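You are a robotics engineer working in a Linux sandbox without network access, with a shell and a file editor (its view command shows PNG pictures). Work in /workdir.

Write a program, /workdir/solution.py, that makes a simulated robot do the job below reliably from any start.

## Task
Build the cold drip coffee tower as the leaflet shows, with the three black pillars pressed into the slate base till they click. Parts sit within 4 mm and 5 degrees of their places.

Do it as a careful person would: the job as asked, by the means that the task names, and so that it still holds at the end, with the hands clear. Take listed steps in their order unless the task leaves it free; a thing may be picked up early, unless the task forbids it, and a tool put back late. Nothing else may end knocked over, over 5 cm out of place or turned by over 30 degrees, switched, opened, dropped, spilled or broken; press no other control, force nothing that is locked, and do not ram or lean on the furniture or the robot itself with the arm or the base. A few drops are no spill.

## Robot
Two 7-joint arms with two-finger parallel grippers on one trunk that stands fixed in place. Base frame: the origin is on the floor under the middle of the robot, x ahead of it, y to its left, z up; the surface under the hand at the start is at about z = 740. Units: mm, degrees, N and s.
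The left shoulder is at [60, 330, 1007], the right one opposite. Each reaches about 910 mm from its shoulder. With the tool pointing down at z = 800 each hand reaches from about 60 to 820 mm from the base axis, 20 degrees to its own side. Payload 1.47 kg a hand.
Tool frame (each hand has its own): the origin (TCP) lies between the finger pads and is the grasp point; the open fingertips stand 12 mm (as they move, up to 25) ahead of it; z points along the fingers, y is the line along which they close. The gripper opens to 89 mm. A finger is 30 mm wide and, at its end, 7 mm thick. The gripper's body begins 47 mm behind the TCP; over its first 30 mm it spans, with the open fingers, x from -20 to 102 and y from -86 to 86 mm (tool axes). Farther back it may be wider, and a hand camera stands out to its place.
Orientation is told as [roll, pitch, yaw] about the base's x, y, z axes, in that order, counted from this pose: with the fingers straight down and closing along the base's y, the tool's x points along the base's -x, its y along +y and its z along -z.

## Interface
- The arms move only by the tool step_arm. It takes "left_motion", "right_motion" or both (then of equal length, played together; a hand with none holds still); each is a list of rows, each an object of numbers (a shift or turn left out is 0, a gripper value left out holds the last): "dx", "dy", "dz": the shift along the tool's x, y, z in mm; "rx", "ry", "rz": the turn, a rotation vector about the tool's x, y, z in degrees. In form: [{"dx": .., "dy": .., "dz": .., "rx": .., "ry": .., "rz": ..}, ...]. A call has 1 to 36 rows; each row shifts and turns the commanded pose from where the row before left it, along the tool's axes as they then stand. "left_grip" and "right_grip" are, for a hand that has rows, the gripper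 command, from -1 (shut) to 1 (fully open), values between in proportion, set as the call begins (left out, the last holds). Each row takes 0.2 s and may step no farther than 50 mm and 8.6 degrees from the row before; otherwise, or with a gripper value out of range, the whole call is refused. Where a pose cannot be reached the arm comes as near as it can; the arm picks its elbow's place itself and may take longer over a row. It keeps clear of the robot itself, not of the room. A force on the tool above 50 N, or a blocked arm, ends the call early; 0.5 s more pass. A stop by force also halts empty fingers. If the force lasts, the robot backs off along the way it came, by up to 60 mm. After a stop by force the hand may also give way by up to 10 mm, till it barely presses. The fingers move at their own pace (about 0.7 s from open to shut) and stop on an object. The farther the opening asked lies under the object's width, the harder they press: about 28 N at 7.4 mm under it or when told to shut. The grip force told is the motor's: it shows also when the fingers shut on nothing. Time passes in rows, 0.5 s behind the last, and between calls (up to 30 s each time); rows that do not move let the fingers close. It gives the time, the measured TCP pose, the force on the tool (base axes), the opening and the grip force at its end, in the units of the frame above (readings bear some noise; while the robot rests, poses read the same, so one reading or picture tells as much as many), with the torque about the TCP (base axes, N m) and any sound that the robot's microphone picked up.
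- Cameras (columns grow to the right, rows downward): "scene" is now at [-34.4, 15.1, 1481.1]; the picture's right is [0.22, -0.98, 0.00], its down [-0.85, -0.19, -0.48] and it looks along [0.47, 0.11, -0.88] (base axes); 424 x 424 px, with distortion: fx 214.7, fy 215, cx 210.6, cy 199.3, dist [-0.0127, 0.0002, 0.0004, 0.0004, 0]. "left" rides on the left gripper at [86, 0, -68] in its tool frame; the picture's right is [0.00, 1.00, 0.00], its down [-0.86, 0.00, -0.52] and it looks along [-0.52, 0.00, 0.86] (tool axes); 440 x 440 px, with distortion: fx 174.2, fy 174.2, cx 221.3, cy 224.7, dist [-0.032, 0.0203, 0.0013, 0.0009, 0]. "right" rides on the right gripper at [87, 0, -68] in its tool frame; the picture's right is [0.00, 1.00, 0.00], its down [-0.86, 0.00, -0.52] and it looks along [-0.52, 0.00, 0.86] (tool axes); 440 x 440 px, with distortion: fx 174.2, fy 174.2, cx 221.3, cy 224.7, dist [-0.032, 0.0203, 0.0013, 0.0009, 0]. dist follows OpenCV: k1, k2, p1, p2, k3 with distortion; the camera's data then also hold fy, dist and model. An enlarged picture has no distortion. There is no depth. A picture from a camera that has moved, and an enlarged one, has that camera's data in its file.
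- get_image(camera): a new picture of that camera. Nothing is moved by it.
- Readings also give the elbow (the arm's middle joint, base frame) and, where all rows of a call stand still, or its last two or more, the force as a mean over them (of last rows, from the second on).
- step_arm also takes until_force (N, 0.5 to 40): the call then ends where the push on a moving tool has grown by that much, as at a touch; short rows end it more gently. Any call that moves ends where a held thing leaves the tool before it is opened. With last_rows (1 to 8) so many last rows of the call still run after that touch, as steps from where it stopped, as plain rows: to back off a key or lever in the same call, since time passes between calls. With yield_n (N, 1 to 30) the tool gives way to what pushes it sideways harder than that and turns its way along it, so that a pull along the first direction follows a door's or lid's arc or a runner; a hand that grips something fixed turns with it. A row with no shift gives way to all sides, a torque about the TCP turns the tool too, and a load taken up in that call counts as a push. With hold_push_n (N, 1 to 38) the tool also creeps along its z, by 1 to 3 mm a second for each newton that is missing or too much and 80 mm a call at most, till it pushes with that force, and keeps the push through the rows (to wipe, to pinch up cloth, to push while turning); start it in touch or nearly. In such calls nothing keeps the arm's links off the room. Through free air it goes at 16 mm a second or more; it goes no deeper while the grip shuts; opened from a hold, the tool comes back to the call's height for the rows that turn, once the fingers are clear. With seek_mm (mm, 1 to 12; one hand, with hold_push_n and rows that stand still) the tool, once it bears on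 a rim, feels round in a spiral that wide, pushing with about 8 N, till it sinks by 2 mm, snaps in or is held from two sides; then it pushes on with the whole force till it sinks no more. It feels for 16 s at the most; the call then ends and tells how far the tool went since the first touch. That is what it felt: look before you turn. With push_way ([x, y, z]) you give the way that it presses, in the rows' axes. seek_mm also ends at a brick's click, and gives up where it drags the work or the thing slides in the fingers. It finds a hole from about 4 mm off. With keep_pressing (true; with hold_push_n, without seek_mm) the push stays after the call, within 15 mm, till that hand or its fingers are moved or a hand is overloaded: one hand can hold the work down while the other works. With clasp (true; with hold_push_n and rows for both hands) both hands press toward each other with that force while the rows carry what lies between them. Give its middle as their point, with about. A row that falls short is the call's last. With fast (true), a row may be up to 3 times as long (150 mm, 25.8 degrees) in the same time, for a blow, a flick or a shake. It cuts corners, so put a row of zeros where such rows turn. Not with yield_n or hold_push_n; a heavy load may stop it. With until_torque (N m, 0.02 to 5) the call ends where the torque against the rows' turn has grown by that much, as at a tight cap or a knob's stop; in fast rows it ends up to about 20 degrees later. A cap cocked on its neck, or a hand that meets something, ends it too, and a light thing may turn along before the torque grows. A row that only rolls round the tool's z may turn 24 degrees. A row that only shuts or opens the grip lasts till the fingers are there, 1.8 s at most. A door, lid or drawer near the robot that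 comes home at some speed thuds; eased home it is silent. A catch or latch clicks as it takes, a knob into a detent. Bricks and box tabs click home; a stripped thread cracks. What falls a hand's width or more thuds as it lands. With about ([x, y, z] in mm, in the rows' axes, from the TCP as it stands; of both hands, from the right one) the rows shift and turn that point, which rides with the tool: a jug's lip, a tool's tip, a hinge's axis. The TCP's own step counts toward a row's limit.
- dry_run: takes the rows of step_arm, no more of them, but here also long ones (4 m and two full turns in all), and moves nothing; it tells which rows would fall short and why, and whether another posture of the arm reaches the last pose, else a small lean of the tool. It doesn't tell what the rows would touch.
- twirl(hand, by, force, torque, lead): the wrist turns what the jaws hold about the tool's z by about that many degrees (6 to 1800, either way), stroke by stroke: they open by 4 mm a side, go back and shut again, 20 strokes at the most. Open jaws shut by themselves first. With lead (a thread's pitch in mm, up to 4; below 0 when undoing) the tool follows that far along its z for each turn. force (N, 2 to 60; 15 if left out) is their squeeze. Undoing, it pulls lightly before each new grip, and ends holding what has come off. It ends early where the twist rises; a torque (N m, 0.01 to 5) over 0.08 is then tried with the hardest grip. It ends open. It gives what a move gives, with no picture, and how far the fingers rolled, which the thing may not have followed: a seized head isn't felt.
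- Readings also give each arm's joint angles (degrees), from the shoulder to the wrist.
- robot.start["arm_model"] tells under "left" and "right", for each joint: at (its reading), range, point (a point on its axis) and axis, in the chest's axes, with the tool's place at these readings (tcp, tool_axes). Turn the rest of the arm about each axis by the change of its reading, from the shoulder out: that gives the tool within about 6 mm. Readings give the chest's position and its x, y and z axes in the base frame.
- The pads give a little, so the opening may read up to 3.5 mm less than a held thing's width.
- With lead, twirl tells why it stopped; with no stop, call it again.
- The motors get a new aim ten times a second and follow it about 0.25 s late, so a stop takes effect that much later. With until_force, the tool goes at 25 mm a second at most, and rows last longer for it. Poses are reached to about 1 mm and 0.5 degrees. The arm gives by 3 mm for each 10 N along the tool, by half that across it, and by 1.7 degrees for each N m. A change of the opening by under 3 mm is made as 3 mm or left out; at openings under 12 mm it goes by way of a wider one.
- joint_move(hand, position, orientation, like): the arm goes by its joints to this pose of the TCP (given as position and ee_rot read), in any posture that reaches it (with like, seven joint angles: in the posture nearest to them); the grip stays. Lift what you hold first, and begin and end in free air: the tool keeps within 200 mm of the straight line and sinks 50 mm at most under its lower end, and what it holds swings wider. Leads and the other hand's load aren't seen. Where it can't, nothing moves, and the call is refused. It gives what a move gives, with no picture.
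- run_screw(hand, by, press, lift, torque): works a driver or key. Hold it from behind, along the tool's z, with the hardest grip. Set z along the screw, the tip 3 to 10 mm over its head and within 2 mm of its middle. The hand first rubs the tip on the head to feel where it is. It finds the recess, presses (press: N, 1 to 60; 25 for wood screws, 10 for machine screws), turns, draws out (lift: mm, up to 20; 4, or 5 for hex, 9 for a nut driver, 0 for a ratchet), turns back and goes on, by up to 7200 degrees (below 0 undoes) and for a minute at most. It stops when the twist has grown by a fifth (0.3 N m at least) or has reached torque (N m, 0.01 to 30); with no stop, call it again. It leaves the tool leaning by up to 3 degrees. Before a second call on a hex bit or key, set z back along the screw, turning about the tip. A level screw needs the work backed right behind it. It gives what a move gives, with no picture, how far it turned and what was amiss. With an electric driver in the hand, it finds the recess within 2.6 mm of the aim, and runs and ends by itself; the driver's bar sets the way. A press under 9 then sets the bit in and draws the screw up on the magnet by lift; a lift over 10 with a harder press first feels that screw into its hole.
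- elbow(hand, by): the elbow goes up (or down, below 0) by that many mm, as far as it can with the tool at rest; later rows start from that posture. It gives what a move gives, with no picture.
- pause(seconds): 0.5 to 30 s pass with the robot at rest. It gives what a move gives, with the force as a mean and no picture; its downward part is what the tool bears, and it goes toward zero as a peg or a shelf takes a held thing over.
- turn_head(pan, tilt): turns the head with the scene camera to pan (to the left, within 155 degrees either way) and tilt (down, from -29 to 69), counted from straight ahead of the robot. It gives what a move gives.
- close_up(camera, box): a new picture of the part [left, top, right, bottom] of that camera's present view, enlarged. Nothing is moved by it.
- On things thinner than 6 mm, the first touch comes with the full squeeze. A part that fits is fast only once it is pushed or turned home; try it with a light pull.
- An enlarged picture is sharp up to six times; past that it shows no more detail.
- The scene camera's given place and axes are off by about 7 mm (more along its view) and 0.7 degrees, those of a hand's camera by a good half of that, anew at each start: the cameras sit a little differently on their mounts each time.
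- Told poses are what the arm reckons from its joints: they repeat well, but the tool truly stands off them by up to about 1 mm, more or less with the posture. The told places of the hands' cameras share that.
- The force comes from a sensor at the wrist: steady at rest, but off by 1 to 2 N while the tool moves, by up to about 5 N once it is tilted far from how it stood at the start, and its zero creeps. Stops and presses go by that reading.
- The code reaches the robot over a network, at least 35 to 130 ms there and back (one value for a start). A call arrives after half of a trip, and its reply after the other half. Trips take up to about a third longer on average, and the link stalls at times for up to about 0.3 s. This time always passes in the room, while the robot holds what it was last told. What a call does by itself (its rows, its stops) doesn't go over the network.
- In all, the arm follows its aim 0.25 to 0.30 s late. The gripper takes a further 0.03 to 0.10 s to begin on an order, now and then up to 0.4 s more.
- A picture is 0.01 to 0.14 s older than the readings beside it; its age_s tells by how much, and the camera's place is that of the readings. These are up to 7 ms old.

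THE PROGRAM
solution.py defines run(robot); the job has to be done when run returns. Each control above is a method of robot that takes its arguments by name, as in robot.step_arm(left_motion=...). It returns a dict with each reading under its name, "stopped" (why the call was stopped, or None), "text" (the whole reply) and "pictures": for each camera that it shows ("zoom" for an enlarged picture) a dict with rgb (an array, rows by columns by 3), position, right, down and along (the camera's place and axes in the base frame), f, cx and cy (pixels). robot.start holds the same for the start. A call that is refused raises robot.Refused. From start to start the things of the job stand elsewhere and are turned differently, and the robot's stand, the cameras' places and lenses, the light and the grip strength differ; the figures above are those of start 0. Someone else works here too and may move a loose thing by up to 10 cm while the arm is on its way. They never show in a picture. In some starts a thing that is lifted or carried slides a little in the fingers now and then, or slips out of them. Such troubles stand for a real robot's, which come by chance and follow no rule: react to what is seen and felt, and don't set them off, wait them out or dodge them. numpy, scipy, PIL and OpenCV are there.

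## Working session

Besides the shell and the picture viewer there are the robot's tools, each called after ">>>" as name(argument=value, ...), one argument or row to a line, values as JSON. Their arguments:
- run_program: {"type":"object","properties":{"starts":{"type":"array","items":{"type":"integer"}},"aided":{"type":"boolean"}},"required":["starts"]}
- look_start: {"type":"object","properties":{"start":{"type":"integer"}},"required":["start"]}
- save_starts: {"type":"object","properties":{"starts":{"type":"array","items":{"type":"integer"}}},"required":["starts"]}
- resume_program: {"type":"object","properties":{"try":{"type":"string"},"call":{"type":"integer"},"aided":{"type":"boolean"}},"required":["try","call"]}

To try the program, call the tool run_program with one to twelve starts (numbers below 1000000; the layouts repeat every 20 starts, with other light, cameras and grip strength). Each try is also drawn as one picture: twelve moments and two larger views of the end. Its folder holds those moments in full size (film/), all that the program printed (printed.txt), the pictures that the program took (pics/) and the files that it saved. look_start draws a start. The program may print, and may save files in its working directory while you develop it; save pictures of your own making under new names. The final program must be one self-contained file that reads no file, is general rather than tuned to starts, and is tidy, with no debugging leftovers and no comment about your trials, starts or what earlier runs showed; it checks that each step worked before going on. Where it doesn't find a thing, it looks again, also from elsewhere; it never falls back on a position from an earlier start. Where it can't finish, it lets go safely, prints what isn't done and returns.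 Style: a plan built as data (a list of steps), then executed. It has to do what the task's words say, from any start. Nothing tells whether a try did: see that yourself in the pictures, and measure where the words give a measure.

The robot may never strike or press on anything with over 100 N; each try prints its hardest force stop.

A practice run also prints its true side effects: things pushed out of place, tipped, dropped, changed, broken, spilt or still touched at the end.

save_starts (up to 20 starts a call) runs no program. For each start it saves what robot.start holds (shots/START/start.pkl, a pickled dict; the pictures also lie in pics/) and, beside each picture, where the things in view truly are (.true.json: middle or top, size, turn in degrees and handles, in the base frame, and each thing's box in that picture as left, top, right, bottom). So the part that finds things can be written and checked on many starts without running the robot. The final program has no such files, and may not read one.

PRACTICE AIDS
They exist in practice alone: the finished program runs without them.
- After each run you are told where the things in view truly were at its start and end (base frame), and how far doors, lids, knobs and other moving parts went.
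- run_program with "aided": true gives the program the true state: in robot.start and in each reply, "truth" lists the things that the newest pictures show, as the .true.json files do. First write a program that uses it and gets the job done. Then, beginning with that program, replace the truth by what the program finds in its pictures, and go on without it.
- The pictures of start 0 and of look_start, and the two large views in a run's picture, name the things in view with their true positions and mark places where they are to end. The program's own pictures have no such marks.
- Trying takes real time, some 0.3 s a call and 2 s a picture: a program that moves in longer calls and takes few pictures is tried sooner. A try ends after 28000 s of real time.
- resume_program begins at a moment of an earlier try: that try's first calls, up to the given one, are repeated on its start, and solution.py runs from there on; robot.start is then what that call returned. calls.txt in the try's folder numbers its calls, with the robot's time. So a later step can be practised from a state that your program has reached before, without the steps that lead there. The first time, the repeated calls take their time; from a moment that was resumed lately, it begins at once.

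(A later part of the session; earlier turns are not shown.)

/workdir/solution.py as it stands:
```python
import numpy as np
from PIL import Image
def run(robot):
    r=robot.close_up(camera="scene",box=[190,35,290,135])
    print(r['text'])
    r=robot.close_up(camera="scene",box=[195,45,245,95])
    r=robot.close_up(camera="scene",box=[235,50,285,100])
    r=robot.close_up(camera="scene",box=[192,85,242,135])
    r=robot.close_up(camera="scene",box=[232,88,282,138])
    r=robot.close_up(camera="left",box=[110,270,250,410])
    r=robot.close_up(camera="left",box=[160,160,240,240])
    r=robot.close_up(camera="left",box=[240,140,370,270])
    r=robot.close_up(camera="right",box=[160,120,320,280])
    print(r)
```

```bash
cd /workdir; mkdir -p tools tmp; cat > tools/mont.py <<'E'
import sys
from PIL import Image, ImageDraw
def mont(fs,out,cols=3,scale=1.0):
    ims=[Image.open(f).convert('RGB') for f in fs]
    w=int(max(i.size[0] for i in ims)*scale);h=int(max(i.size[1] for i in ims)*scale)
    rows=(len(ims)+cols-1)//cols
    M=Image.new('RGB',(w*cols,h*rows))
    for k,(i,f) in enumerate(zip(ims,fs)):
        i=i.resize((int(i.size[0]*scale),int(i.size[1]*scale)),Image.LANCZOS)
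        ImageDraw.Draw(i).text((2,2),f[-28:],fill=(255,255,0))
        M.paste(i,(w*(k%cols),h*(k//cols)))
    M.save(out)
if __name__=='__main__':
    mont(sys.argv[4:],sys.argv[1],int(sys.argv[2]),float(sys.argv[3]))
E
python3 tools/mont.py tmp/m.png 2 1.5 runs/003_start0/pics/00[2-5]_zoom.png; python3 tools/mont.py tmp/m2.png 2 1.5 runs/003_start0/pics/00[1789]_zoom.png
```

```text
(no output)
```

View /workdir/tmp/m.png

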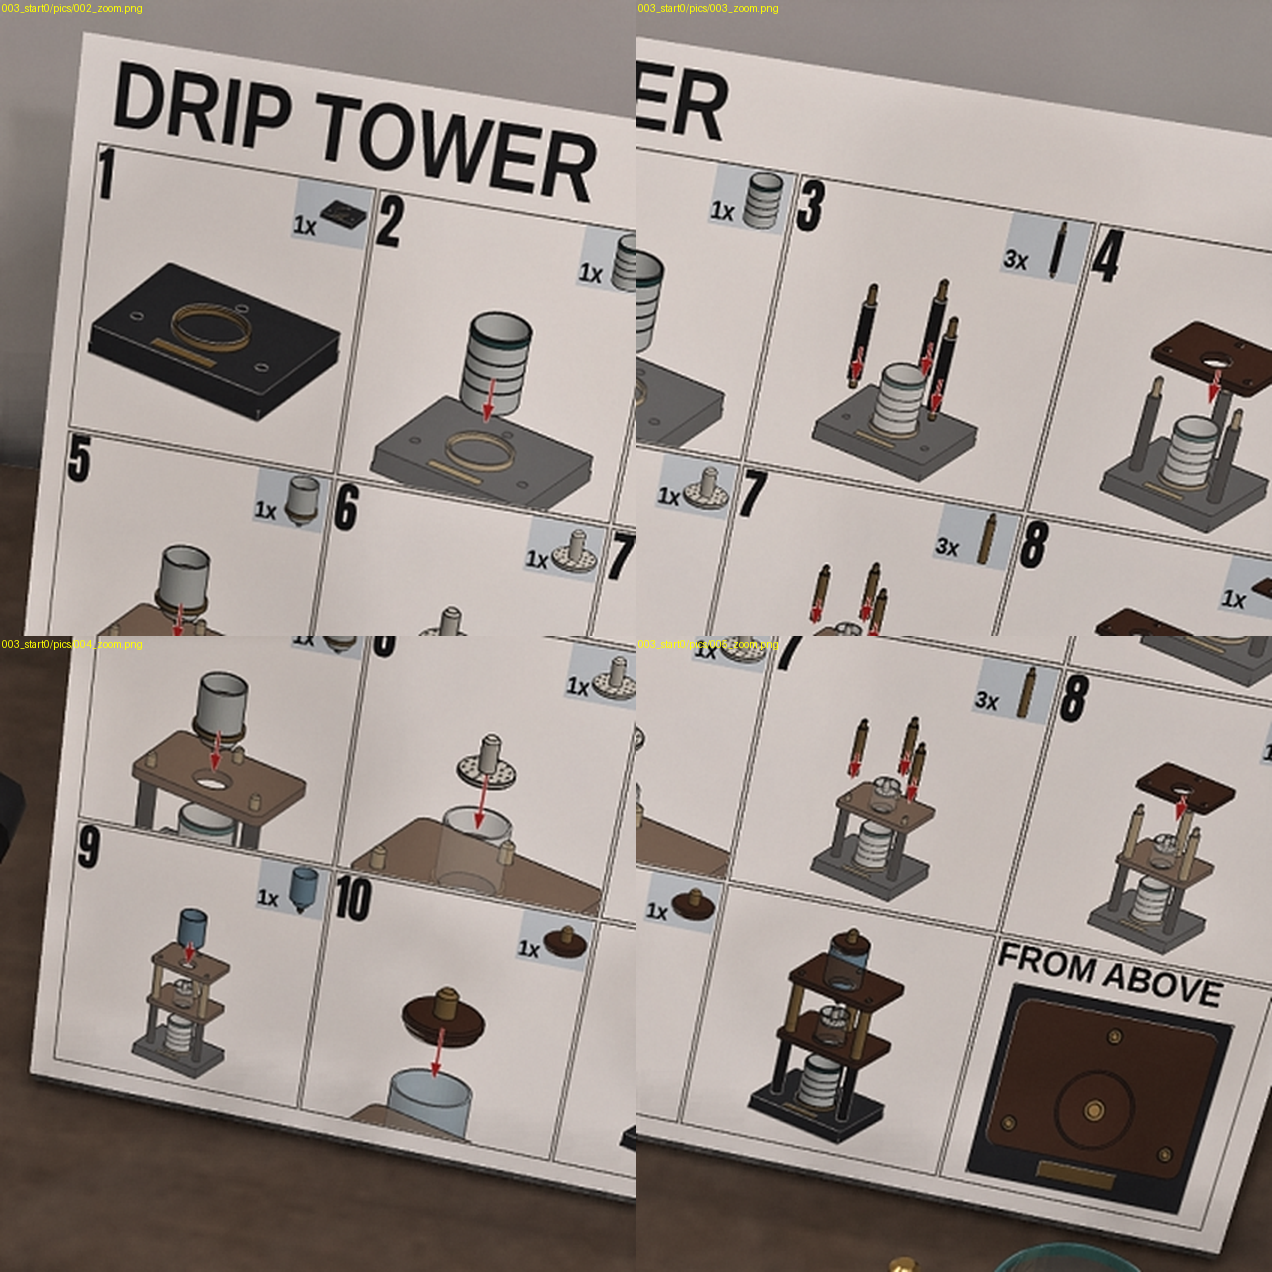

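View /workdir/tmp/m2.png

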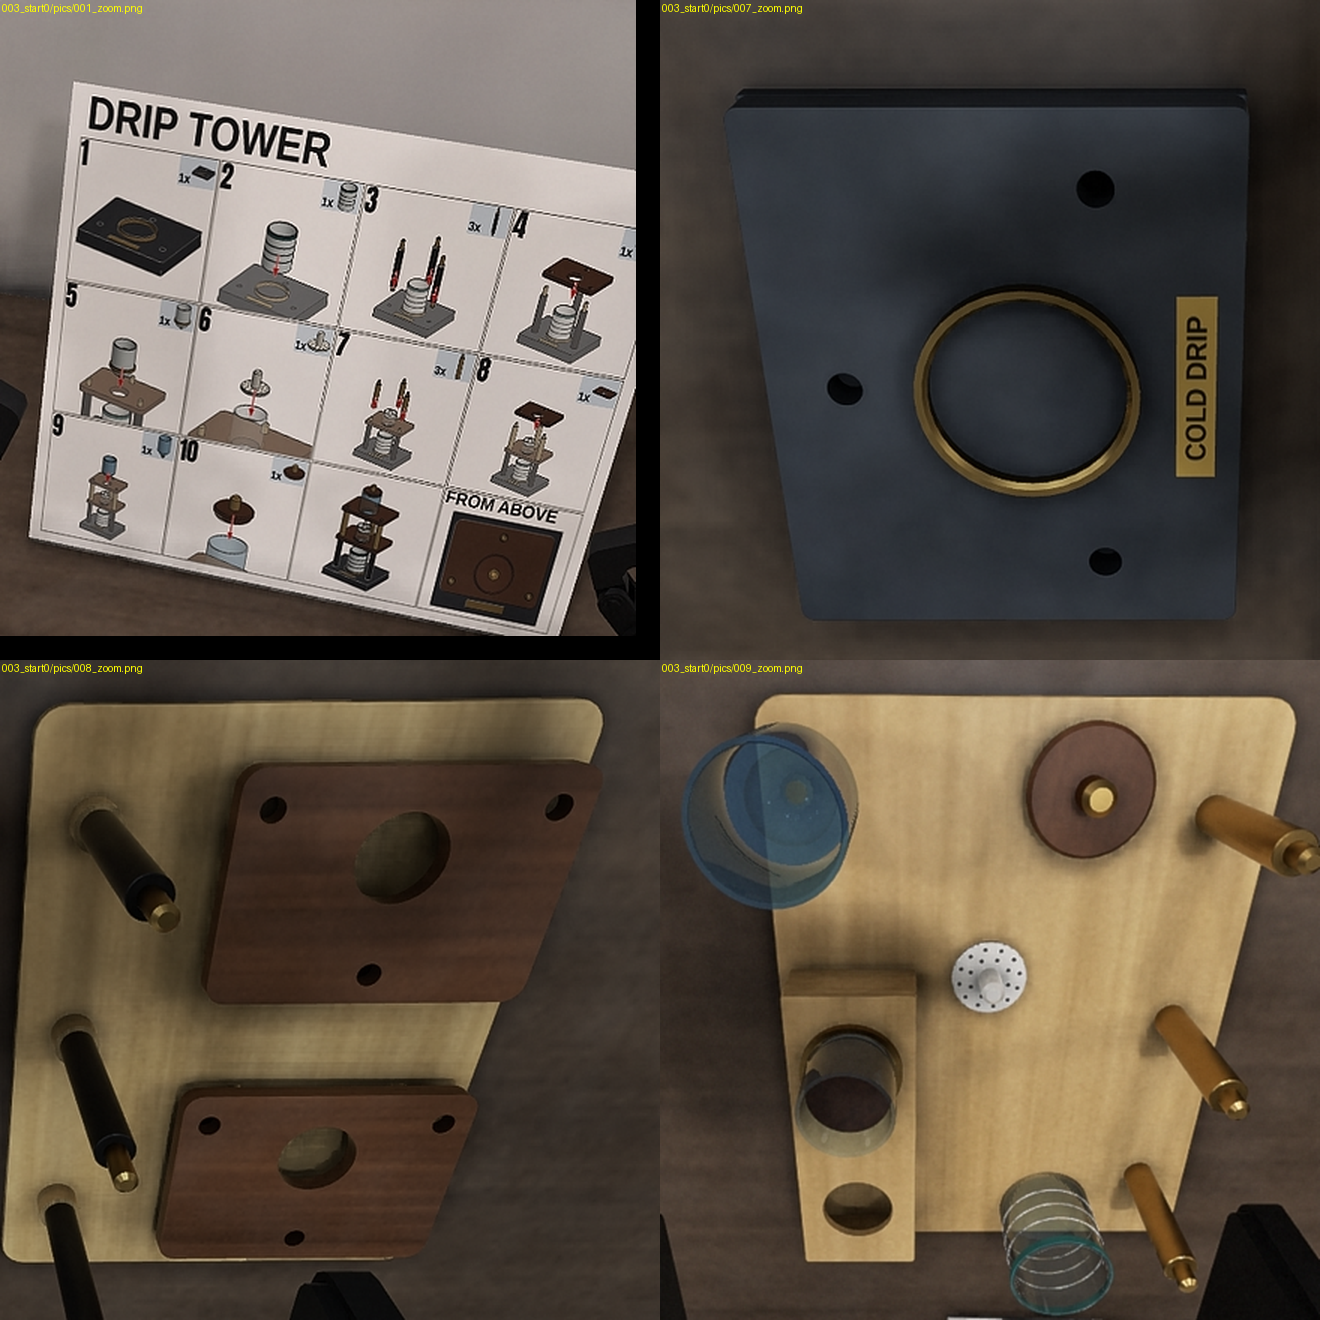

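```bash
cd /workdir
cat > tools/devlib.py <<'E'
import numpy as np, time
from scipy.spatial.transform import Rotation as Rot
R0=np.diag([-1.,1.,-1.])
def rpy(r,p,y): return Rot.from_euler('xyz',[r,p,y],degrees=True).as_matrix()@R0
def down(yaw,tilt=0):
    return Rot.from_euler('z',yaw,degrees=True).as_matrix()@Rot.from_euler('y',tilt,degrees=True).as_matrix()@R0
class Dev:
    def __init__(s,robot):
        s.robot=robot; s.last=dict(robot.start)
    def up(s,r):
        s.last.update(r); return r
    def pose(s,h):
        return np.array(s.last[h+'_position']), rpy(*s.last[h+'_ee_rot'])
    def rows(s,h,p,R=None,step=35,turn=7,n=1):
        p0,Ra=s.pose(h); R=Ra if R is None else R; p=np.array(p,float)
        w=Rot.from_matrix(Ra.T@R).as_rotvec()
        n=max(n,int(np.ceil(np.linalg.norm(p-p0)/step)),int(np.ceil(np.degrees(np.linalg.norm(w))/turn)))
        out=[]
        for i in range(n):
            Ri=Ra@Rot.from_rotvec(w*i/n).as_matrix()
            d=Ri.T@(p-p0)/n; a=np.degrees(w)/n
            out.append(dict(dx=d[0],dy=d[1],dz=d[2],rx=a[0],ry=a[1],rz=a[2]))
        return [{k:float(v) for k,v in r.items()} for r in out]
    def go(s,h,p,R=None,grip=None,step=35,turn=7,n=1,**kw):
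        rows=s.rows(h,p,R,step,turn,n)
        if grip is not None: kw[h+'_grip']=float(grip)
        for i in range(0,len(rows),36):
            r=s.up(s.robot.step_arm(**{h+'_motion':rows[i:i+36]},**kw))
        print(h,'go',np.round(p,1),'->',r[h+'_position'],r[h+'_ee_rot'],'F',r[h+'_ft_force'],'op',r[h+'_opening'],r[h+'_gripper_force'],r['stopped'],'J',r[h+'_joint angles'])
        return r
    def grip(s,h,mm):
        r=s.up(s.robot.step_arm(**{h+'_motion':[{}],h+'_grip':float(np.clip(mm/44.5-1,-1,1))}))
        print(h,'grip',mm,r[h+'_opening'],r[h+'_gripper_force'],r[h+'_ft_force'],r[h+'_position'])
        return r
    def zoom(s,cam,P,half):
        c=s.robot.get_image(camera=cam)['pictures'][cam]
        d=np.array(P)-c['position']; z=d@c['along']
        u=c['cx']+c['f']*(d@c['right'])/z; v=c['cy']+c['f']*(d@c['down'])/z
        h=c['f']*half/z; W=c['rgb'].shape[0]
        u=np.clip(u,h,W-h); v=np.clip(v,h,W-h)
        return s.robot.close_up(camera=cam,box=[float(u-h),float(v-h),float(u+h),float(v+h)])
    def truth(s,name,src=None):
        return [t for t in (src or s.last)['truth'] if t['name']==name]
E
cat > tmp/exp.py <<'E'
def run(robot):
    import os,sys
    print(os.getcwd(),os.listdir('.'),sys.version,os.path.exists('/workdir/tools'))
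    d=Dev(robot)
    t=time.time()
    r=d.go('left',[470,193,900],down(0)); print(time.time()-t); print(r['text']); print(r.keys(),r['pictures'].keys())
    t=time.time()
    r=robot.get_image(camera='left'); print(time.time()-t, r['text'], r.keys())
    d.zoom('left',[494,193,762],110)
    r=d.go('left',[580,193,900],down(0,31))
    d.zoom('left',[494,193,762],100)
    print(robot.dry_run(left_motion=[dict(dx=-500)]))
    r=d.go('left',[480,465,1000],down(0,0))
    r=d.go('left',[550,465,950],down(0,31))
    d.zoom('left',[439,465,770],100)
    r=d.go('left',[480,300,1050],down(0,0))
    r=d.go('right',[420,-211,950],down(0,0))
    d.zoom('right',[400,-211,800],70)
    r=d.go('right',[330,-211,900],down(0,0))
    d.zoom('right',[400,-211,800],70)
    r=d.go('right',[300,-211,880],down(0,-30))
    d.zoom('right',[400,-211,800],70)
    d.zoom('right',[400,-74,763],50)
    d.zoom('right',[495,-115,763],50)
    d.zoom('right',[533,-189,800],60)
E
cat tools/devlib.py tmp/exp.py > solution.py
```

```text
(no output)
```

>>> run_program(
  starts=[0],
  aided=true,
)

```text
start 0: the program ran to its end; ended at 15 s after 28 calls; force stops 0; side effects: none; picture: runs/004_start0/film.png
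truly, at the start (base frame, mm): slate base middle [494.0, 193.0, 755.0], turned 179.0 degrees; brass pillar middle [411.0, -10.0, 797.0], turned -90.0 degrees; brass pillar middle [521.0, -10.0, 797.0], turned -90.0 degrees; brass pillar middle [631.0, -10.0, 797.0], turned -90.0 degrees; walnut deck middle [439.0, 465.0, 765.0], turned -90.0 degrees; walnut deck middle [603.0, 465.0, 765.0], turned -90.0 degrees; glass beaker middle [657.0, -69.0, 782.0], turned -94.0 degrees; grounds cup middle [533.0, -189.0, 797.0], turned -90.0 degrees; drip screen middle [495.0, -115.0, 761.0], turned 71.0 degrees; water tank middle [400.0, -211.0, 796.0], turned 150.0 degrees; tank lid middle [400.0, -74.0, 763.0], turned -11.0 degrees; black pillar middle [411.0, 330.0, 815.0], turned -90.0 degrees; black pillar middle [521.0, 330.0, 815.0], turned -90.0 degrees; black pillar middle [631.0, 330.0, 815.0], turned -90.0 degrees; bamboo peg board middle [521.0, -105.0, 763.0], turned -90.0 degrees; bamboo rack board middle [521.0, 425.0, 751.0], turned -90.0 degrees
truly, at the end (base frame, mm): slate base middle [494.0, 193.0, 755.0], turned 179.0 degrees; brass pillar middle [411.0, -10.0, 797.0], turned -90.0 degrees; brass pillar middle [521.0, -10.0, 797.0], turned -90.0 degrees; brass pillar middle [631.0, -10.0, 797.0], turned -90.0 degrees; walnut deck middle [439.0, 465.0, 765.0], turned -90.0 degrees; walnut deck middle [603.0, 465.0, 765.0], turned -90.0 degrees; glass beaker middle [657.0, -69.0, 782.0], turned -94.0 degrees; grounds cup middle [533.0, -189.0, 797.0], turned -90.0 degrees; drip screen middle [495.0, -115.0, 761.0], turned 71.0 degrees; water tank middle [400.0, -211.0, 796.0], turned 150.0 degrees; tank lid middle [400.0, -74.0, 763.0], turned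 -11.0 degrees; black pillar middle [411.0, 330.0, 815.0], turned -90.0 degrees; black pillar middle [521.0, 330.0, 815.0], turned -90.0 degrees; black pillar middle [631.0, 330.0, 815.0], turned -90.0 degrees; bamboo peg board middle [521.0, -105.0, 763.0], turned -90.0 degrees; bamboo rack board middle [521.0, 425.0, 751.0], turned -90.0 degrees
re': [603.0, 465.0, 765.0], 'size': [154.0, 111.0, 10.0], 'yaw': -90.0, 'tilt': 0, 'foot_top_z': [760.0, 770.0]}, {'name': 'glass beaker', 'centre': [657.0, -69.0, 782.0], 'size': [58.0, 58.0, 68.0], 'yaw': -94.0, 'tilt': 0, 'foot_top_z': [748.0, 816.0]}, {'name': 'grounds cup', 'centre': [533.0, -189.0, 797.0], 'size': [54.0, 54.0, 67.0], 'yaw': -90.0, 'tilt': 0, 'foot_top_z': [764.0, 831.0]}, {'name': 'drip screen', 'centre': [495.0, -115.0, 761.0], 'size': [41.0, 41.0, 26.0], 'yaw': 71.0, 'tilt': 0, 'foot_top_z': [748.0, 774.0]}, {'name': 'water tank', 'centre': [400.0, -211.0, 796.0], 'size': [60.0, 60.0, 96.0], 'yaw': 150.0, 'tilt': 0, 'foot_top_z': [748.0, 844.0]}, {'name': 'tank lid', 'centre': [400.0, -74.0, 763.0], 'size': [60.0, 60.0, 31.0], 'yaw': -11.0, 'tilt': 0, 'foot_top_z': [748.0, 779.0]}, {'name': 'black pillar', 'centre': [411.0, 330.0, 815.0], 'size': [18.0, 18.0, 130.0], 'yaw': -90.0, 'tilt': 0, 'foot_top_z': [750.0, 880.0]}, {'name': 'black pillar', 'centre': [521.0, 330.0, 815.0], 'size': [18.0, 18.0, 130.0], 'yaw': -90.0, 'tilt': 0, 'foot_top_z': [750.0, 880.0]}, {'name': 'black pillar', 'centre': [631.0, 330.0, 815.0], 'size': [18.0, 18.0, 130.0], 'yaw': -90.0, 'tilt': 0, 'foot_top_z': [750.0, 880.0]}, {'name': 'bamboo rack board', 'centre': [521.0, 425.0, 751.0], 'size': [250.0, 320.0, 22.0], 'yaw': -90.0, 'tilt': 0, 'foot_top_z': [740.0, 762.0]}, {'name': 'bamboo peg board', 'centre': [521.0, -105.0,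 763.0], 'size': [250.0, 320.0, 46.0], 'yaw': -90.0, 'tilt': 0, 'foot_top_z': [740.0, 786.0]}], 'pictures': {}}
left go [ 480  465 1000] -> [481.4, 464.1, 1000.8] [0.1, -0.1, -0.5] F [-0.2, -0.2, -0.2] op 88.8 0.0 None J [72.8, -39.0, -72.3, 116.0, -37.6, 80.2, -168.0]
left go [550 465 950] -> [549.4, 467.1, 949.6] [-0.1, 31.3, 0.4] F [1.3, -0.3, -0.8] op 88.8 0.1 None J [132.6, -54.2, -113.0, 65.1, -42.6, 118.5, -169.0]
left go [ 480  300 1050] -> [479.1, 299.2, 1049.3] [0.1, -0.2, 0.1] F [-0.1, 0.5, -0.4] op 88.8 0.1 None J [87.1, -36.8, -63.0, 113.7, -32.6, 85.7, -147.7]
right go [ 420 -211  950] -> [419.5, -211.0, 949.7] [0.0, 0.0, 0.0] F [0.0, 0.0, 0.0] op 88.8 0.1 None J [75.6, -27.4, -51.7, 135.7, -23.6, 64.1, -141.9]
right go [ 330 -211  900] -> [330.5, -211.0, 900.4] [0.0, -0.2, -0.1] F [0.2, 0.1, -0.5] op 88.8 0.0 None J [67.9, -40.6, -42.4, 155.0, -30.3, 60.8, -131.0]
right go [ 300 -211  880] -> [300.0, -210.4, 879.5] [0.3, -29.9, -0.2] F [0.9, -1.2, 0.7] op 88.8 0.1 None J [55.4, -64.0, -27.1, 181.2, -59.9, 49.8, -105.5]
```

```bash
cd /workdir; cut -c1-700 runs/004_start0/printed.txt | head -60; cat runs/004_start0/calls.txt | tr '\n' ';'; ls runs/004_start0/pics/*.png | tr '\n' ' '; python3 tools/mont.py tmp/m.png 3 1.0 runs/004_start0/pics/*zoom.png
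```

```text
/workdir/runs/004_start0 ['.link', 'solution.py', 'printed.txt', 'pics'] 3.13.15 (main, Aug  5 2026, 12:25:43) [GCC 15.3.0] True
left go [470 193 900] -> [468.6, 193.6, 899.4] [0.2, 0.3, -0.1] F [-0.3, -0.2, -0.7] op 88.8 0.1 None J [109.0, -33.3, -83.2, 128.8, -38.2, 62.1, -132.6]
3.085310935974121
clock: 2.0
left_position: [468.6, 193.6, 899.4]
left_ee_rot: [0.2, 0.3, -0.1]
left_ft_force: [-0.3, -0.2, -0.7]
left_wrist_torque: [0.02, -0.03, 0.01]
left_opening: 88.8
left_gripper_force: 0.1
left_joint angles: [109.0, -33.3, -83.2, 128.8, -38.2, 62.1, -132.6]
left_elbow: [160.1, 459.9, 1255.1]
right_position: [436.5, -154.5, 1038.6]
right_ee_rot: [0.0, 0.0, 0.0]
right_ft_force: [0.3, 0.0, -0.4]
right_wrist_torque: [-0.01, 0.04, 0.0]
right_opening: 88.8
right_gripper_force: 0.1
right_joint angles: [83.1, -20.6, -49.8, 117.7, -16.1, 76.5, -141.0]
right_elbow: [91.0, -406.0, 1293.2]
left joints allow a turn about the tool's z of: [60.0, -330.0]
chest position: [0.0, 0.1, 1006.9]
chest axes: [[1.0, 0.0, -0.0001], [0.0, 1.0, 0.0001], [0.0001, -0.0001, 1.0]]
head pan, tilt: [12.6, 61.2]
dict_keys(['stopped', 'text', 'clock', 'left_position', 'left_ee_rot', 'left_ft_force', 'left_wrist_torque', 'left_opening', 'left_gripper_force', 'left_joint angles', 'left_elbow', 'right_position', 'right_ee_rot', 'right_ft_force', 'right_wrist_torque', 'right_opening', 'right_gripper_force', 'right_joint angles', 'right_elbow', "left joints allow a turn about the tool's z of", 'chest position', 'chest axes', 'head pan, tilt', 'truth', 'pictures']) dict_keys([])
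0.6688110828399658 taken dict_keys(['stopped', 'text', 'taken', 'truth', 'pictures'])
left go [580 193 900] -> [581.0, 192.9, 901.5] [-0.3, 30.7, 0.1] F [0.8, 0.3, -0.4] op 88.8 0.2 None J [162.2, -59.4, -119.5, 60.0, -32.2, 109.4, -146.3]
{'stopped': None, 'text': 'left hand would fall short: row 1 (row 1: joint 1 at its end (1 is at the shoulder); short by 451.0 mm and 0.0 degrees; no clear posture reaches the last pose from here)', 'left hand would fall short': 'row 1 (row 1: joint 1 at its end (1 is at the shoulder); short by 451.0 mm and 0.0 degrees; no clear posture reaches the last pose from here)', 'truth': [{'name': 'slate base', 'centre': [494.0, 193.0, 755.0], 'size': [170.0, 145.0, 30.0], 'yaw': 179.0, 'tilt': 0, 'foot_top_z': [740.0, 770.0]}, {'name': 'brass pillar', 'centre': [411.0, -10.0, 797.0], 'size': [18.0, 18.0, 99.0], 'yaw': -90.0, 'tilt': 0, 'foot_top_z': [748.0, 847.0]}, {'name': 'brass pillar', 'centre
left go [ 480  465 1000] -> [481.4, 464.1, 1000.8] [0.1, -0.1, -0.5] F [-0.2, -0.2, -0.2] op 88.8 0.0 None J [72.8, -39.0, -72.3, 116.0, -37.6, 80.2, -168.0]
left go [550 465 950] -> [549.4, 467.1, 949.6] [-0.1, 31.3, 0.4] F [1.3, -0.3, -0.8] op 88.8 0.1 None J [132.6, -54.2, -113.0, 65.1, -42.6, 118.5, -169.0]
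left go [ 480  300 1050] -> [479.1, 299.2, 1049.3] [0.1, -0.2, 0.1] F [-0.1, 0.5, -0.4] op 88.8 0.1 None J [87.1, -36.8, -63.0, 113.7, -32.6, 85.7, -147.7]
right go [ 420 -211  950] -> [419.5, -211.0, 949.7] [0.0, 0.0, 0.0] F [0.0, 0.0, 0.0] op 88.8 0.1 None J [75.6, -27.4, -51.7, 135.7, -23.6, 64.1, -141.9]
right go [ 330 -211  900] -> [330.5, -211.0, 900.4] [0.0, -0.2, -0.1] F [0.2, 0.1, -0.5] op 88.8 0.0 None J [67.9, -40.6, -42.4, 155.0, -30.3, 60.8, -131.0]
right go [ 300 -211  880] -> [300.0, -210.4, 879.5] [0.3, -29.9, -0.2] F [0.9, -1.2, 0.7] op 88.8 0.1 None J [55.4, -64.0, -27.1, 181.2, -59.9, 49.8, -105.5]
1 2.0 s step_arm;2 2.1 s get_image;3 2.1 s get_image;4 2.2 s close_up;5 3.8 s step_arm;6 3.9 s get_image;7 4.0 s close_up;8 4.0 s dry_run;9 6.4 s step_arm;10 8.0 s step_arm;11 8.1 s get_image;12 8.2 s close_up;13 9.9 s step_arm;14 11.3 s step_arm;15 11.4 s get_image;16 11.5 s close_up;17 12.7 s step_arm;18 12.8 s get_image;19 12.8 s close_up;20 14.4 s step_arm;21 14.5 s get_image;22 14.6 s close_up;23 14.6 s get_image;24 14.7 s close_up;25 14.8 s get_image;26 14.8 s close_up;27 14.9 s get_image;28 15.0 s close_up;runs/004_start0/pics/000_left.png runs/004_start0/pics/000_right.png runs/004_start0/pics/000_scene.png runs/004_start0/pics/002_left.png runs/004_start0/pics/003_left.png runs/004_start0/pics/004_zoom.png runs/004_start0/pics/006_left.png runs/004_start0/pics/007_zoom.png runs/004_start0/pics/012_left.png runs/004_start0/pics/013_zoom.png runs/004_start0/pics/016_right.png runs/004_start0/pics/017_zoom.png runs/004_start0/pics/020_right.png runs/004_start0/pics/021_zoom.png runs/004_start0/pics/023_right.png runs/004_start0/pics/024_zoom.png runs/004_start0/pics/025_right.png runs/004_start0/pics/026_zoom.png runs/004_start0/pics/027_right.png runs/004_start0/pics/028_zoom.png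 runs/004_start0/pics/029_right.png runs/004_start0/pics/030_zoom.png 
```

View /workdir/tmp/m.png

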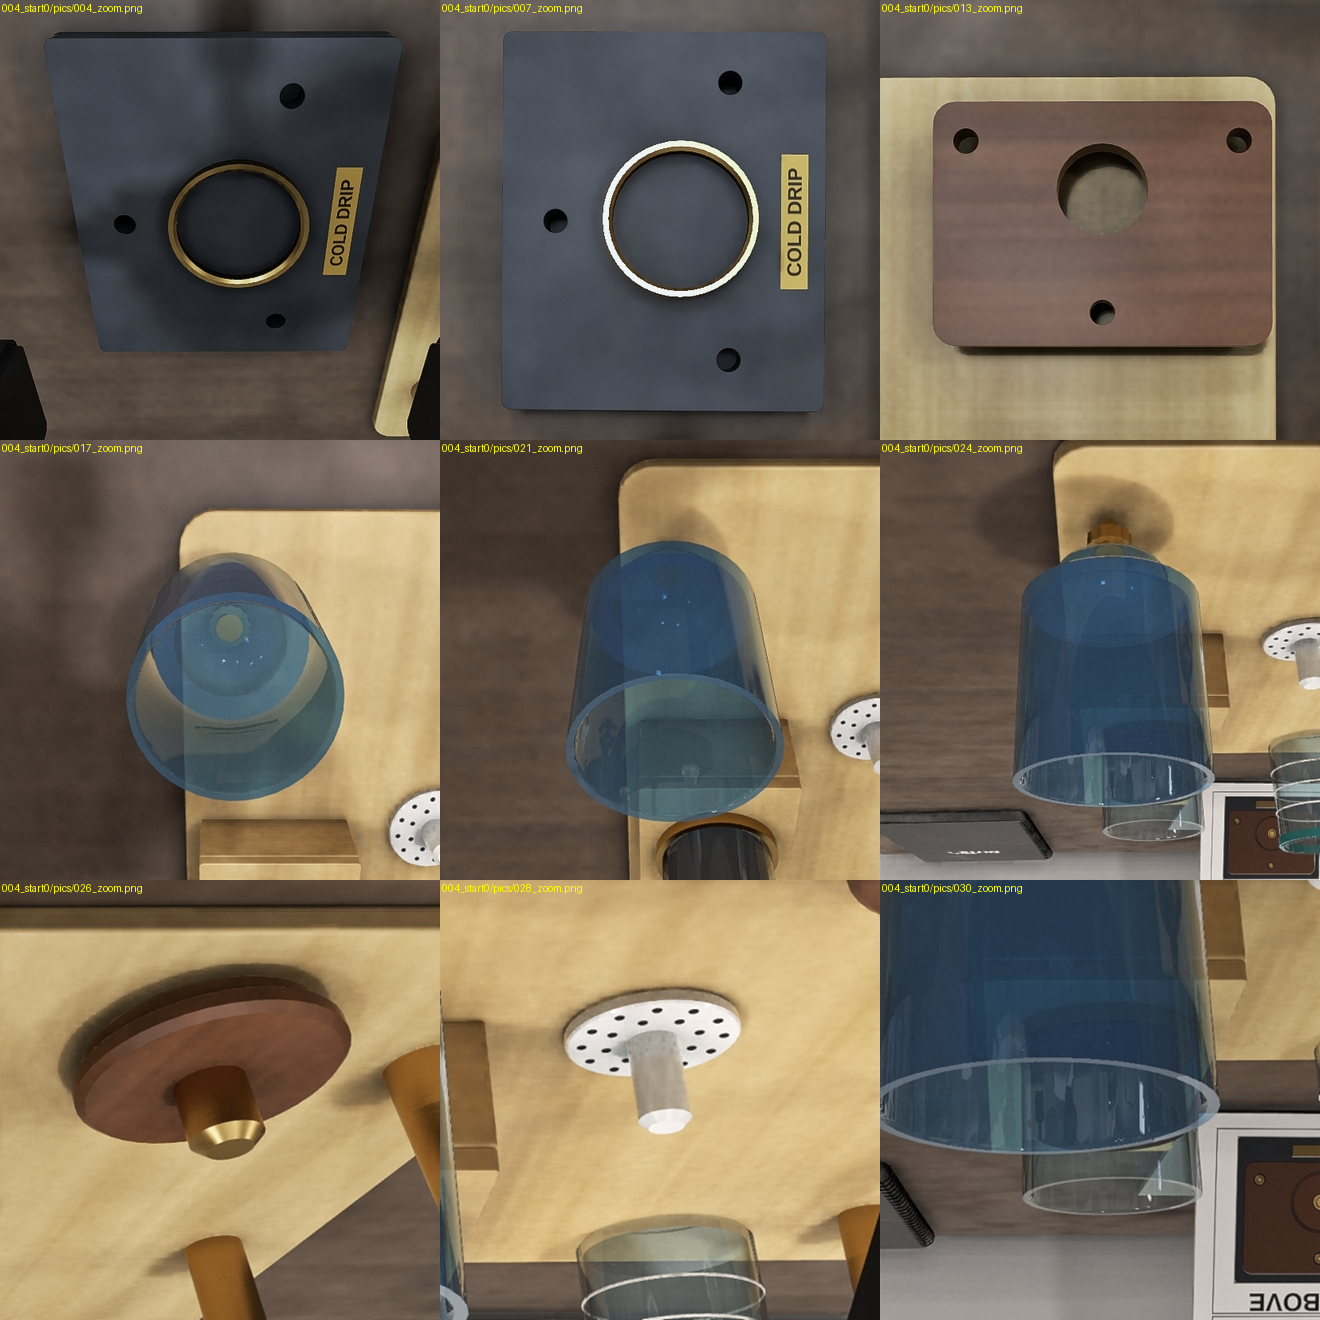

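```bash
cd /workdir; python3 - <<'E'
import pickle
from PIL import Image
M=Image.new('RGB',(4*400,5*300))
for s in range(20):
    d=pickle.load(open(f'shots/{s}/start.pkl','rb'))
    im=Image.fromarray(d['pictures']['scene']['rgb']).crop((50,30,370,270)).resize((400,300),Image.LANCZOS)
    M.paste(im,(400*(s%4),300*(s//4)))
M.save('tmp/m.png')
E
```

```text
(no output)
```

View /workdir/tmp/m.png

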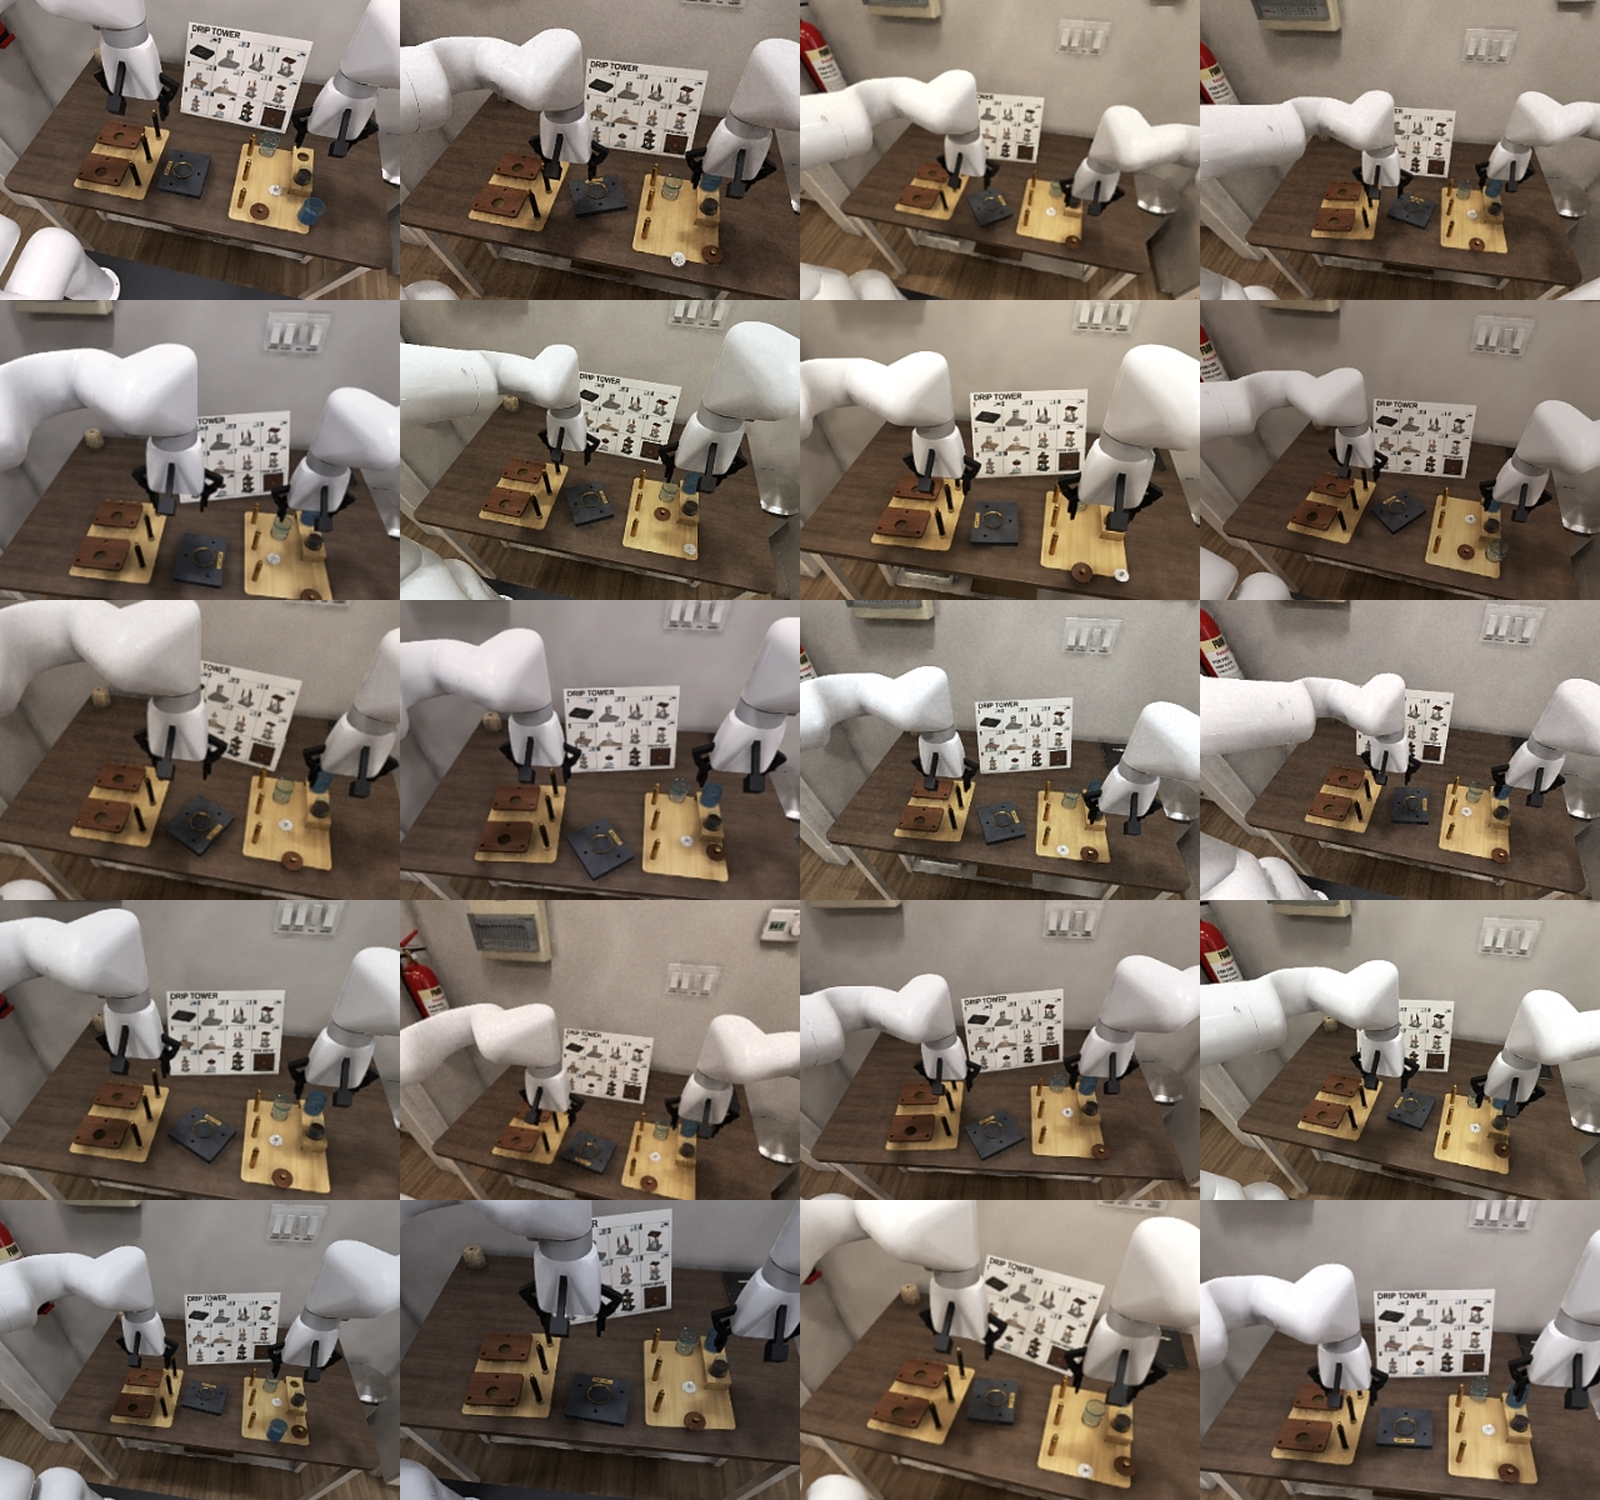

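```bash
cd /workdir; cat > tools/devlib.py <<'E'
import numpy as np, time
from scipy.spatial.transform import Rotation as Rot
R0=np.diag([-1.,1.,-1.])
def rpy(r,p,y): return Rot.from_euler('xyz',[r,p,y],degrees=True).as_matrix()@R0
def down(yaw,tilt=0):
    return Rot.from_euler('z',yaw,degrees=True).as_matrix()@Rot.from_euler('y',tilt,degrees=True).as_matrix()@R0
class Dev:
    def __init__(s,robot):
        s.robot=robot; s.last=dict(robot.start)
    def up(s,r):
        s.last.update(r); return r
    def pose(s,h):
        return np.array(s.last[h+'_position']), rpy(*s.last[h+'_ee_rot'])
    def rows(s,h,p,R=None,step=35,turn=7,n=1):
        p0,Ra=s.pose(h); R=Ra if R is None else R; p=np.array(p,float)
        w=Rot.from_matrix(Ra.T@R).as_rotvec()
        n=max(n,int(np.ceil(np.linalg.norm(p-p0)/step)),int(np.ceil(np.degrees(np.linalg.norm(w))/turn)))
        out=[]
        for i in range(n):
            Ri=Ra@Rot.from_rotvec(w*i/n).as_matrix()
            d=Ri.T@(p-p0)/n; a=np.degrees(w)/n
            out.append(dict(dx=d[0],dy=d[1],dz=d[2],rx=a[0],ry=a[1],rz=a[2]))
        return [{k:float(v) for k,v in r.items()} for r in out]
    def show(s,h,tag,r):
        print(h,tag,'->',r[h+'_position'],r[h+'_ee_rot'],'F',r[h+'_ft_force'],'op',r[h+'_opening'],r[h+'_gripper_force'],r['stopped'],'J',r[h+'_joint angles'],[l for l in r['text'].split('\n') if not l.startswith(('left_','right_','clock','chest','head','left j','right j'))])
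    def go(s,h,p,R=None,grip=None,step=35,turn=7,n=1,rest=2,**kw):
        rows=s.rows(h,p,R,step,turn,n)+[{}]*rest
        if grip is not None: kw[h+'_grip']=float(np.clip(grip/44.5-1,-1,1))
        for i in range(0,len(rows),36):
            r=s.up(s.robot.step_arm(**{h+'_motion':rows[i:i+36]},**kw))
        s.show(h,f'go {np.round(p,1)}',r)
        return r
    def grip(s,h,mm):
        r=s.up(s.robot.step_arm(**{h+'_motion':[{}],h+'_grip':float(np.clip(mm/44.5-1,-1,1))}))
        s.show(h,f'grip {mm}',r)
        return r
    def zoom(s,cam,P,half):
        if not hasattr(s,'cams'): s.cams={}
        if cam=='scene': c=s.robot.start['pictures']['scene']
        else:
            p,R=s.pose(cam); c=dict(s.robot.start['pictures'][cam])
            c['position']=p+R@[86,0,-68]; c['right']=R@[0,1,0]; c['down']=R@[-.857,0,-.515]; c['along']=R@[-.515,0,.857]
        d=np.array(P)-c['position']; z=d@c['along']
        u=c['cx']+c['f']*(d@c['right'])/z; v=c['cy']+c['f']*(d@c['down'])/z
        W=c['rgb'].shape[0]; h=min(c['f']*half/z,W/2)
        u=np.clip(u,h,W-h); v=np.clip(v,h,W-h)
        return s.robot.close_up(camera=cam,box=[float(u-h),float(v-h),float(u+h),float(v+h)])
    def truth(s,name,src=None):
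        return [t for t in (src or s.robot.start)['truth'] if t['name']==name]
E
cat > solution.py <<'E'
import sys; sys.path.insert(0,'/workdir/tools')
from devlib import *
def run(robot):
    d=Dev(robot)
    d.go('left',[430,120,1080],down(-90,-40))
    d.go('right',[430,-80,930],down(90))
    for o in (89,70,45,20,0):
        d.grip('right',o)
        d.zoom('left',[430,-80,970],110)
    d.go('right',[430,-80,930],down(180),turn=7)
    d.zoom('left',[430,-80,970],110)
    d.go('right',[430,-80,930],down(135),turn=7)
    d.go('right',[430,-80,930],down(45),turn=7)
    d.go('right',[430,-80,930],down(0),turn=7)
    d.zoom('left',[430,-80,970],110)
    d.zoom('left',[430,-80,1050],200)
    r=d.up(robot.step_arm(right_motion=[dict(dx=-45)]*2)); d.show('right','fast',r)
    r=d.up(robot.step_arm(right_motion=[dict(dx=45)]*2)); d.show('right','fast',r)
    r=d.up(robot.pause(seconds=1)); d.show('right','pause',r)
    r=d.up(robot.step_arm(right_motion=[dict(dx=-45)]*2)); d.show('right','fast',r)
    r=d.up(robot.pause(seconds=1)); d.show('right','pause',r)
    r=d.up(robot.step_arm(right_motion=[dict(dx=0.3)])); d.show('right','small',r)
    r=d.up(robot.pause(seconds=1)); d.show('right','pause',r)
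    for name,z,o,yaw in (('brass pillar',820,40,0),('tank lid',775,40,0),('drip screen',768,30,0),('grounds cup',820,70,0),('water tank',825,85,0)):
        t=d.truth(name)[0]; x,y,_=t['centre']
        d.go('right',[x,y,950],down(yaw),grip=o)
        d.go('right',[x,y,z+5],down(yaw),step=20)
        d.grip('right',0)
        d.go('right',[x,y,950],down(yaw),step=20)
        d.zoom('right',[x,y,930],70)
        d.go('right',[430,-20,1060],down(0))
        d.go('right',[430,-20,1060],down(90))
        d.zoom('left',[430,-20,1060-z+t['centre'][2]],65)
        d.go('right',[430,-20,1120],down(90))
        d.zoom('left',[430,-20,1120-z+t['centre'][2]],65)
        d.go('right',[x,y,950],down(yaw))
        d.go('right',[x,y,z+5],down(yaw),step=15)
        d.grip('right',o)
        d.go('right',[x,y,950],down(yaw))
E
```

```text
(no output)
```

>>> run_program(
  starts=[0],
  aided=true,
)

```text
start 0: the program ran to its end; ended at 151 s after 96 calls; force stops 0; side effects: none; picture: runs/005_start0/film.png
truly, at the start (base frame, mm): slate base middle [494.0, 193.0, 755.0], turned 179.0 degrees; brass pillar middle [411.0, -10.0, 797.0], turned -90.0 degrees; brass pillar middle [521.0, -10.0, 797.0], turned -90.0 degrees; brass pillar middle [631.0, -10.0, 797.0], turned -90.0 degrees; walnut deck middle [439.0, 465.0, 765.0], turned -90.0 degrees; walnut deck middle [603.0, 465.0, 765.0], turned -90.0 degrees; glass beaker middle [657.0, -69.0, 782.0], turned -94.0 degrees; grounds cup middle [533.0, -189.0, 797.0], turned -90.0 degrees; drip screen middle [495.0, -115.0, 761.0], turned 71.0 degrees; water tank middle [400.0, -211.0, 796.0], turned 150.0 degrees; tank lid middle [400.0, -74.0, 763.0], turned -11.0 degrees; black pillar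 middle [411.0, 330.0, 815.0], turned -90.0 degrees; black pillar middle [521.0, 330.0, 815.0], turned -90.0 degrees; black pillar middle [631.0, 330.0, 815.0], turned -90.0 degrees; bamboo peg board middle [521.0, -105.0, 763.0], turned -90.0 degrees; bamboo rack board middle [521.0, 425.0, 751.0], turned -90.0 degrees
truly, at the end (base frame, mm): slate base middle [494.0, 193.0, 755.0], turned 179.0 degrees; brass pillar middle [411.0, -11.0, 797.0], turned -93.0 degrees; brass pillar middle [521.0, -10.0, 797.0], turned -90.0 degrees; brass pillar middle [631.0, -10.0, 797.0], turned -90.0 degrees; walnut deck middle [439.0, 465.0, 765.0], turned -90.0 degrees; walnut deck middle [603.0, 465.0, 765.0], turned -90.0 degrees; glass beaker middle [657.0, -69.0, 782.0], turned -94.0 degrees; grounds cup middle [534.0, -189.0, 797.0], turned -90.0 degrees; drip screen middle [494.0, -114.0, 761.0], turned 71.0 degrees; water tank middle [401.0, -211.0, 796.0], turned 151.0 degrees; tank lid middle [399.0, -75.0, 763.0], turned -11.0 degrees; black pillar middle [411.0, 330.0, 815.0], turned -90.0 degrees; black pillar middle [521.0, 330.0, 815.0], turned -90.0 degrees; black pillar middle [631.0, 330.0, 815.0], turned -90.0 degrees; bamboo peg board middle [521.0, -105.0, 763.0], turned -90.0 degrees
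, 0.3, 0.1] F [-2.6, -0.1, 0.8] op 48.5 28.0 None J [129.9, -96.8, -76.6, 115.1, -90.4, 105.1, -115.9] []
right grip 70 -> [533.1, -188.9, 824.8] [0.0, 0.1, -0.2] F [0.2, 0.0, -0.4] op 70.3 0.1 None J [129.8, -96.8, -76.7, 115.3, -90.5, 105.0, -115.6] []
right go [ 533. -189.  950.] -> [532.7, -188.4, 949.7] [0.0, 0.1, -0.2] F [0.3, 0.0, -0.1] op 70.3 0.0 None J [134.9, -86.6, -64.4, 106.5, -78.7, 113.4, -115.2] []
right go [ 400. -211.  950.] -> [400.0, -211.8, 949.5] [0.1, -0.3, 0.2] F [0.2, 0.2, -0.1] op 85.1 0.1 None J [120.9, -92.9, -56.8, 132.6, -68.6, 115.7, -102.7] []
right go [ 400. -211.  830.] -> [399.7, -210.7, 829.7] [-0.1, 0.2, -0.2] F [0.3, 0.2, -0.3] op 85.1 0.0 None J [111.8, -94.7, -76.5, 142.3, -81.9, 102.1, -105.5] []
right grip 0 -> [399.7, -210.6, 829.9] [0.0, 0.2, -0.2] F [0.1, -0.1, -0.1] op 59.9 27.9 None J [111.7, -94.7, -76.4, 142.3, -81.9, 102.1, -105.5] []
right go [ 400. -211.  950.] -> [399.7, -211.4, 951.1] [0.0, 0.1, 0.3] F [0.3, 0.0, -0.9] op 59.9 27.9 None J [117.0, -86.2, -59.1, 132.7, -65.1, 109.4, -105.2] []
right go [ 430  -20 1060] -> [430.1, -20.7, 1060.2] [0.0, -0.3, -0.2] F [-0.1, -0.1, -1.2] op 59.9 28.0 None J [154.7, -63.2, -65.4, 95.9, -59.3, 108.8, -98.1] []
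right go [ 430  -20 1060] -> [428.1, -20.3, 1059.8] [0.0, 0.0, 86.1] F [0.0, -0.1, -0.8] op 59.9 27.8 None J [175.2, -90.1, -41.3, 93.8, -85.9, 138.5, -175.3] ['right hand out of reach, approached as far as the arm can: row 13 (row 13: joint 1, 7 at its end (1 is at the shoulder); short by 2.0 mm and 4.0 degrees)']
right go [ 430  -20 1120] -> [427.0, -20.6, 1064.5] [0.0, 0.0, 86.0] F [0.1, -0.1, -0.8] op 59.9 27.7 None J [175.3, -89.3, -41.2, 93.1, -85.4, 138.6, -175.2] ['right hand out of reach, approached as far as the arm can: row 1 (row 1: joint 1, 7 at its end (1 is at the shoulder); short by 25.0 mm and 2.0 degrees)']
right go [ 400. -211.  950.] -> [400.1, -210.8, 949.9] [0.0, 0.4, 0.4] F [0.3, 0.3, -0.9] op 59.9 28.0 None J [124.8, -97.6, -54.8, 131.5, -70.5, 121.1, -100.9] []
right go [ 400. -211.  830.] -> [400.2, -210.5, 830.0] [0.2, 0.1, -0.1] F [-0.5, 0.6, 0.5] op 59.9 28.1 None J [112.0, -96.4, -76.1, 142.3, -82.7, 103.4, -105.6] []
right grip 85 -> [400.0, -210.5, 830.0] [0.3, -0.4, 0.0] F [0.4, 0.2, 0.1] op 85.1 0.0 None J [111.7, -96.5, -76.1, 142.7, -83.1, 103.1, -105.6] []
right go [ 400. -211.  950.] -> [400.8, -210.6, 950.2] [-0.3, 0.2, -0.1] F [0.2, 0.4, -0.1] op 85.1 0.1 None J [118.7, -87.9, -58.7, 132.2, -66.1, 111.5, -104.0] []
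```

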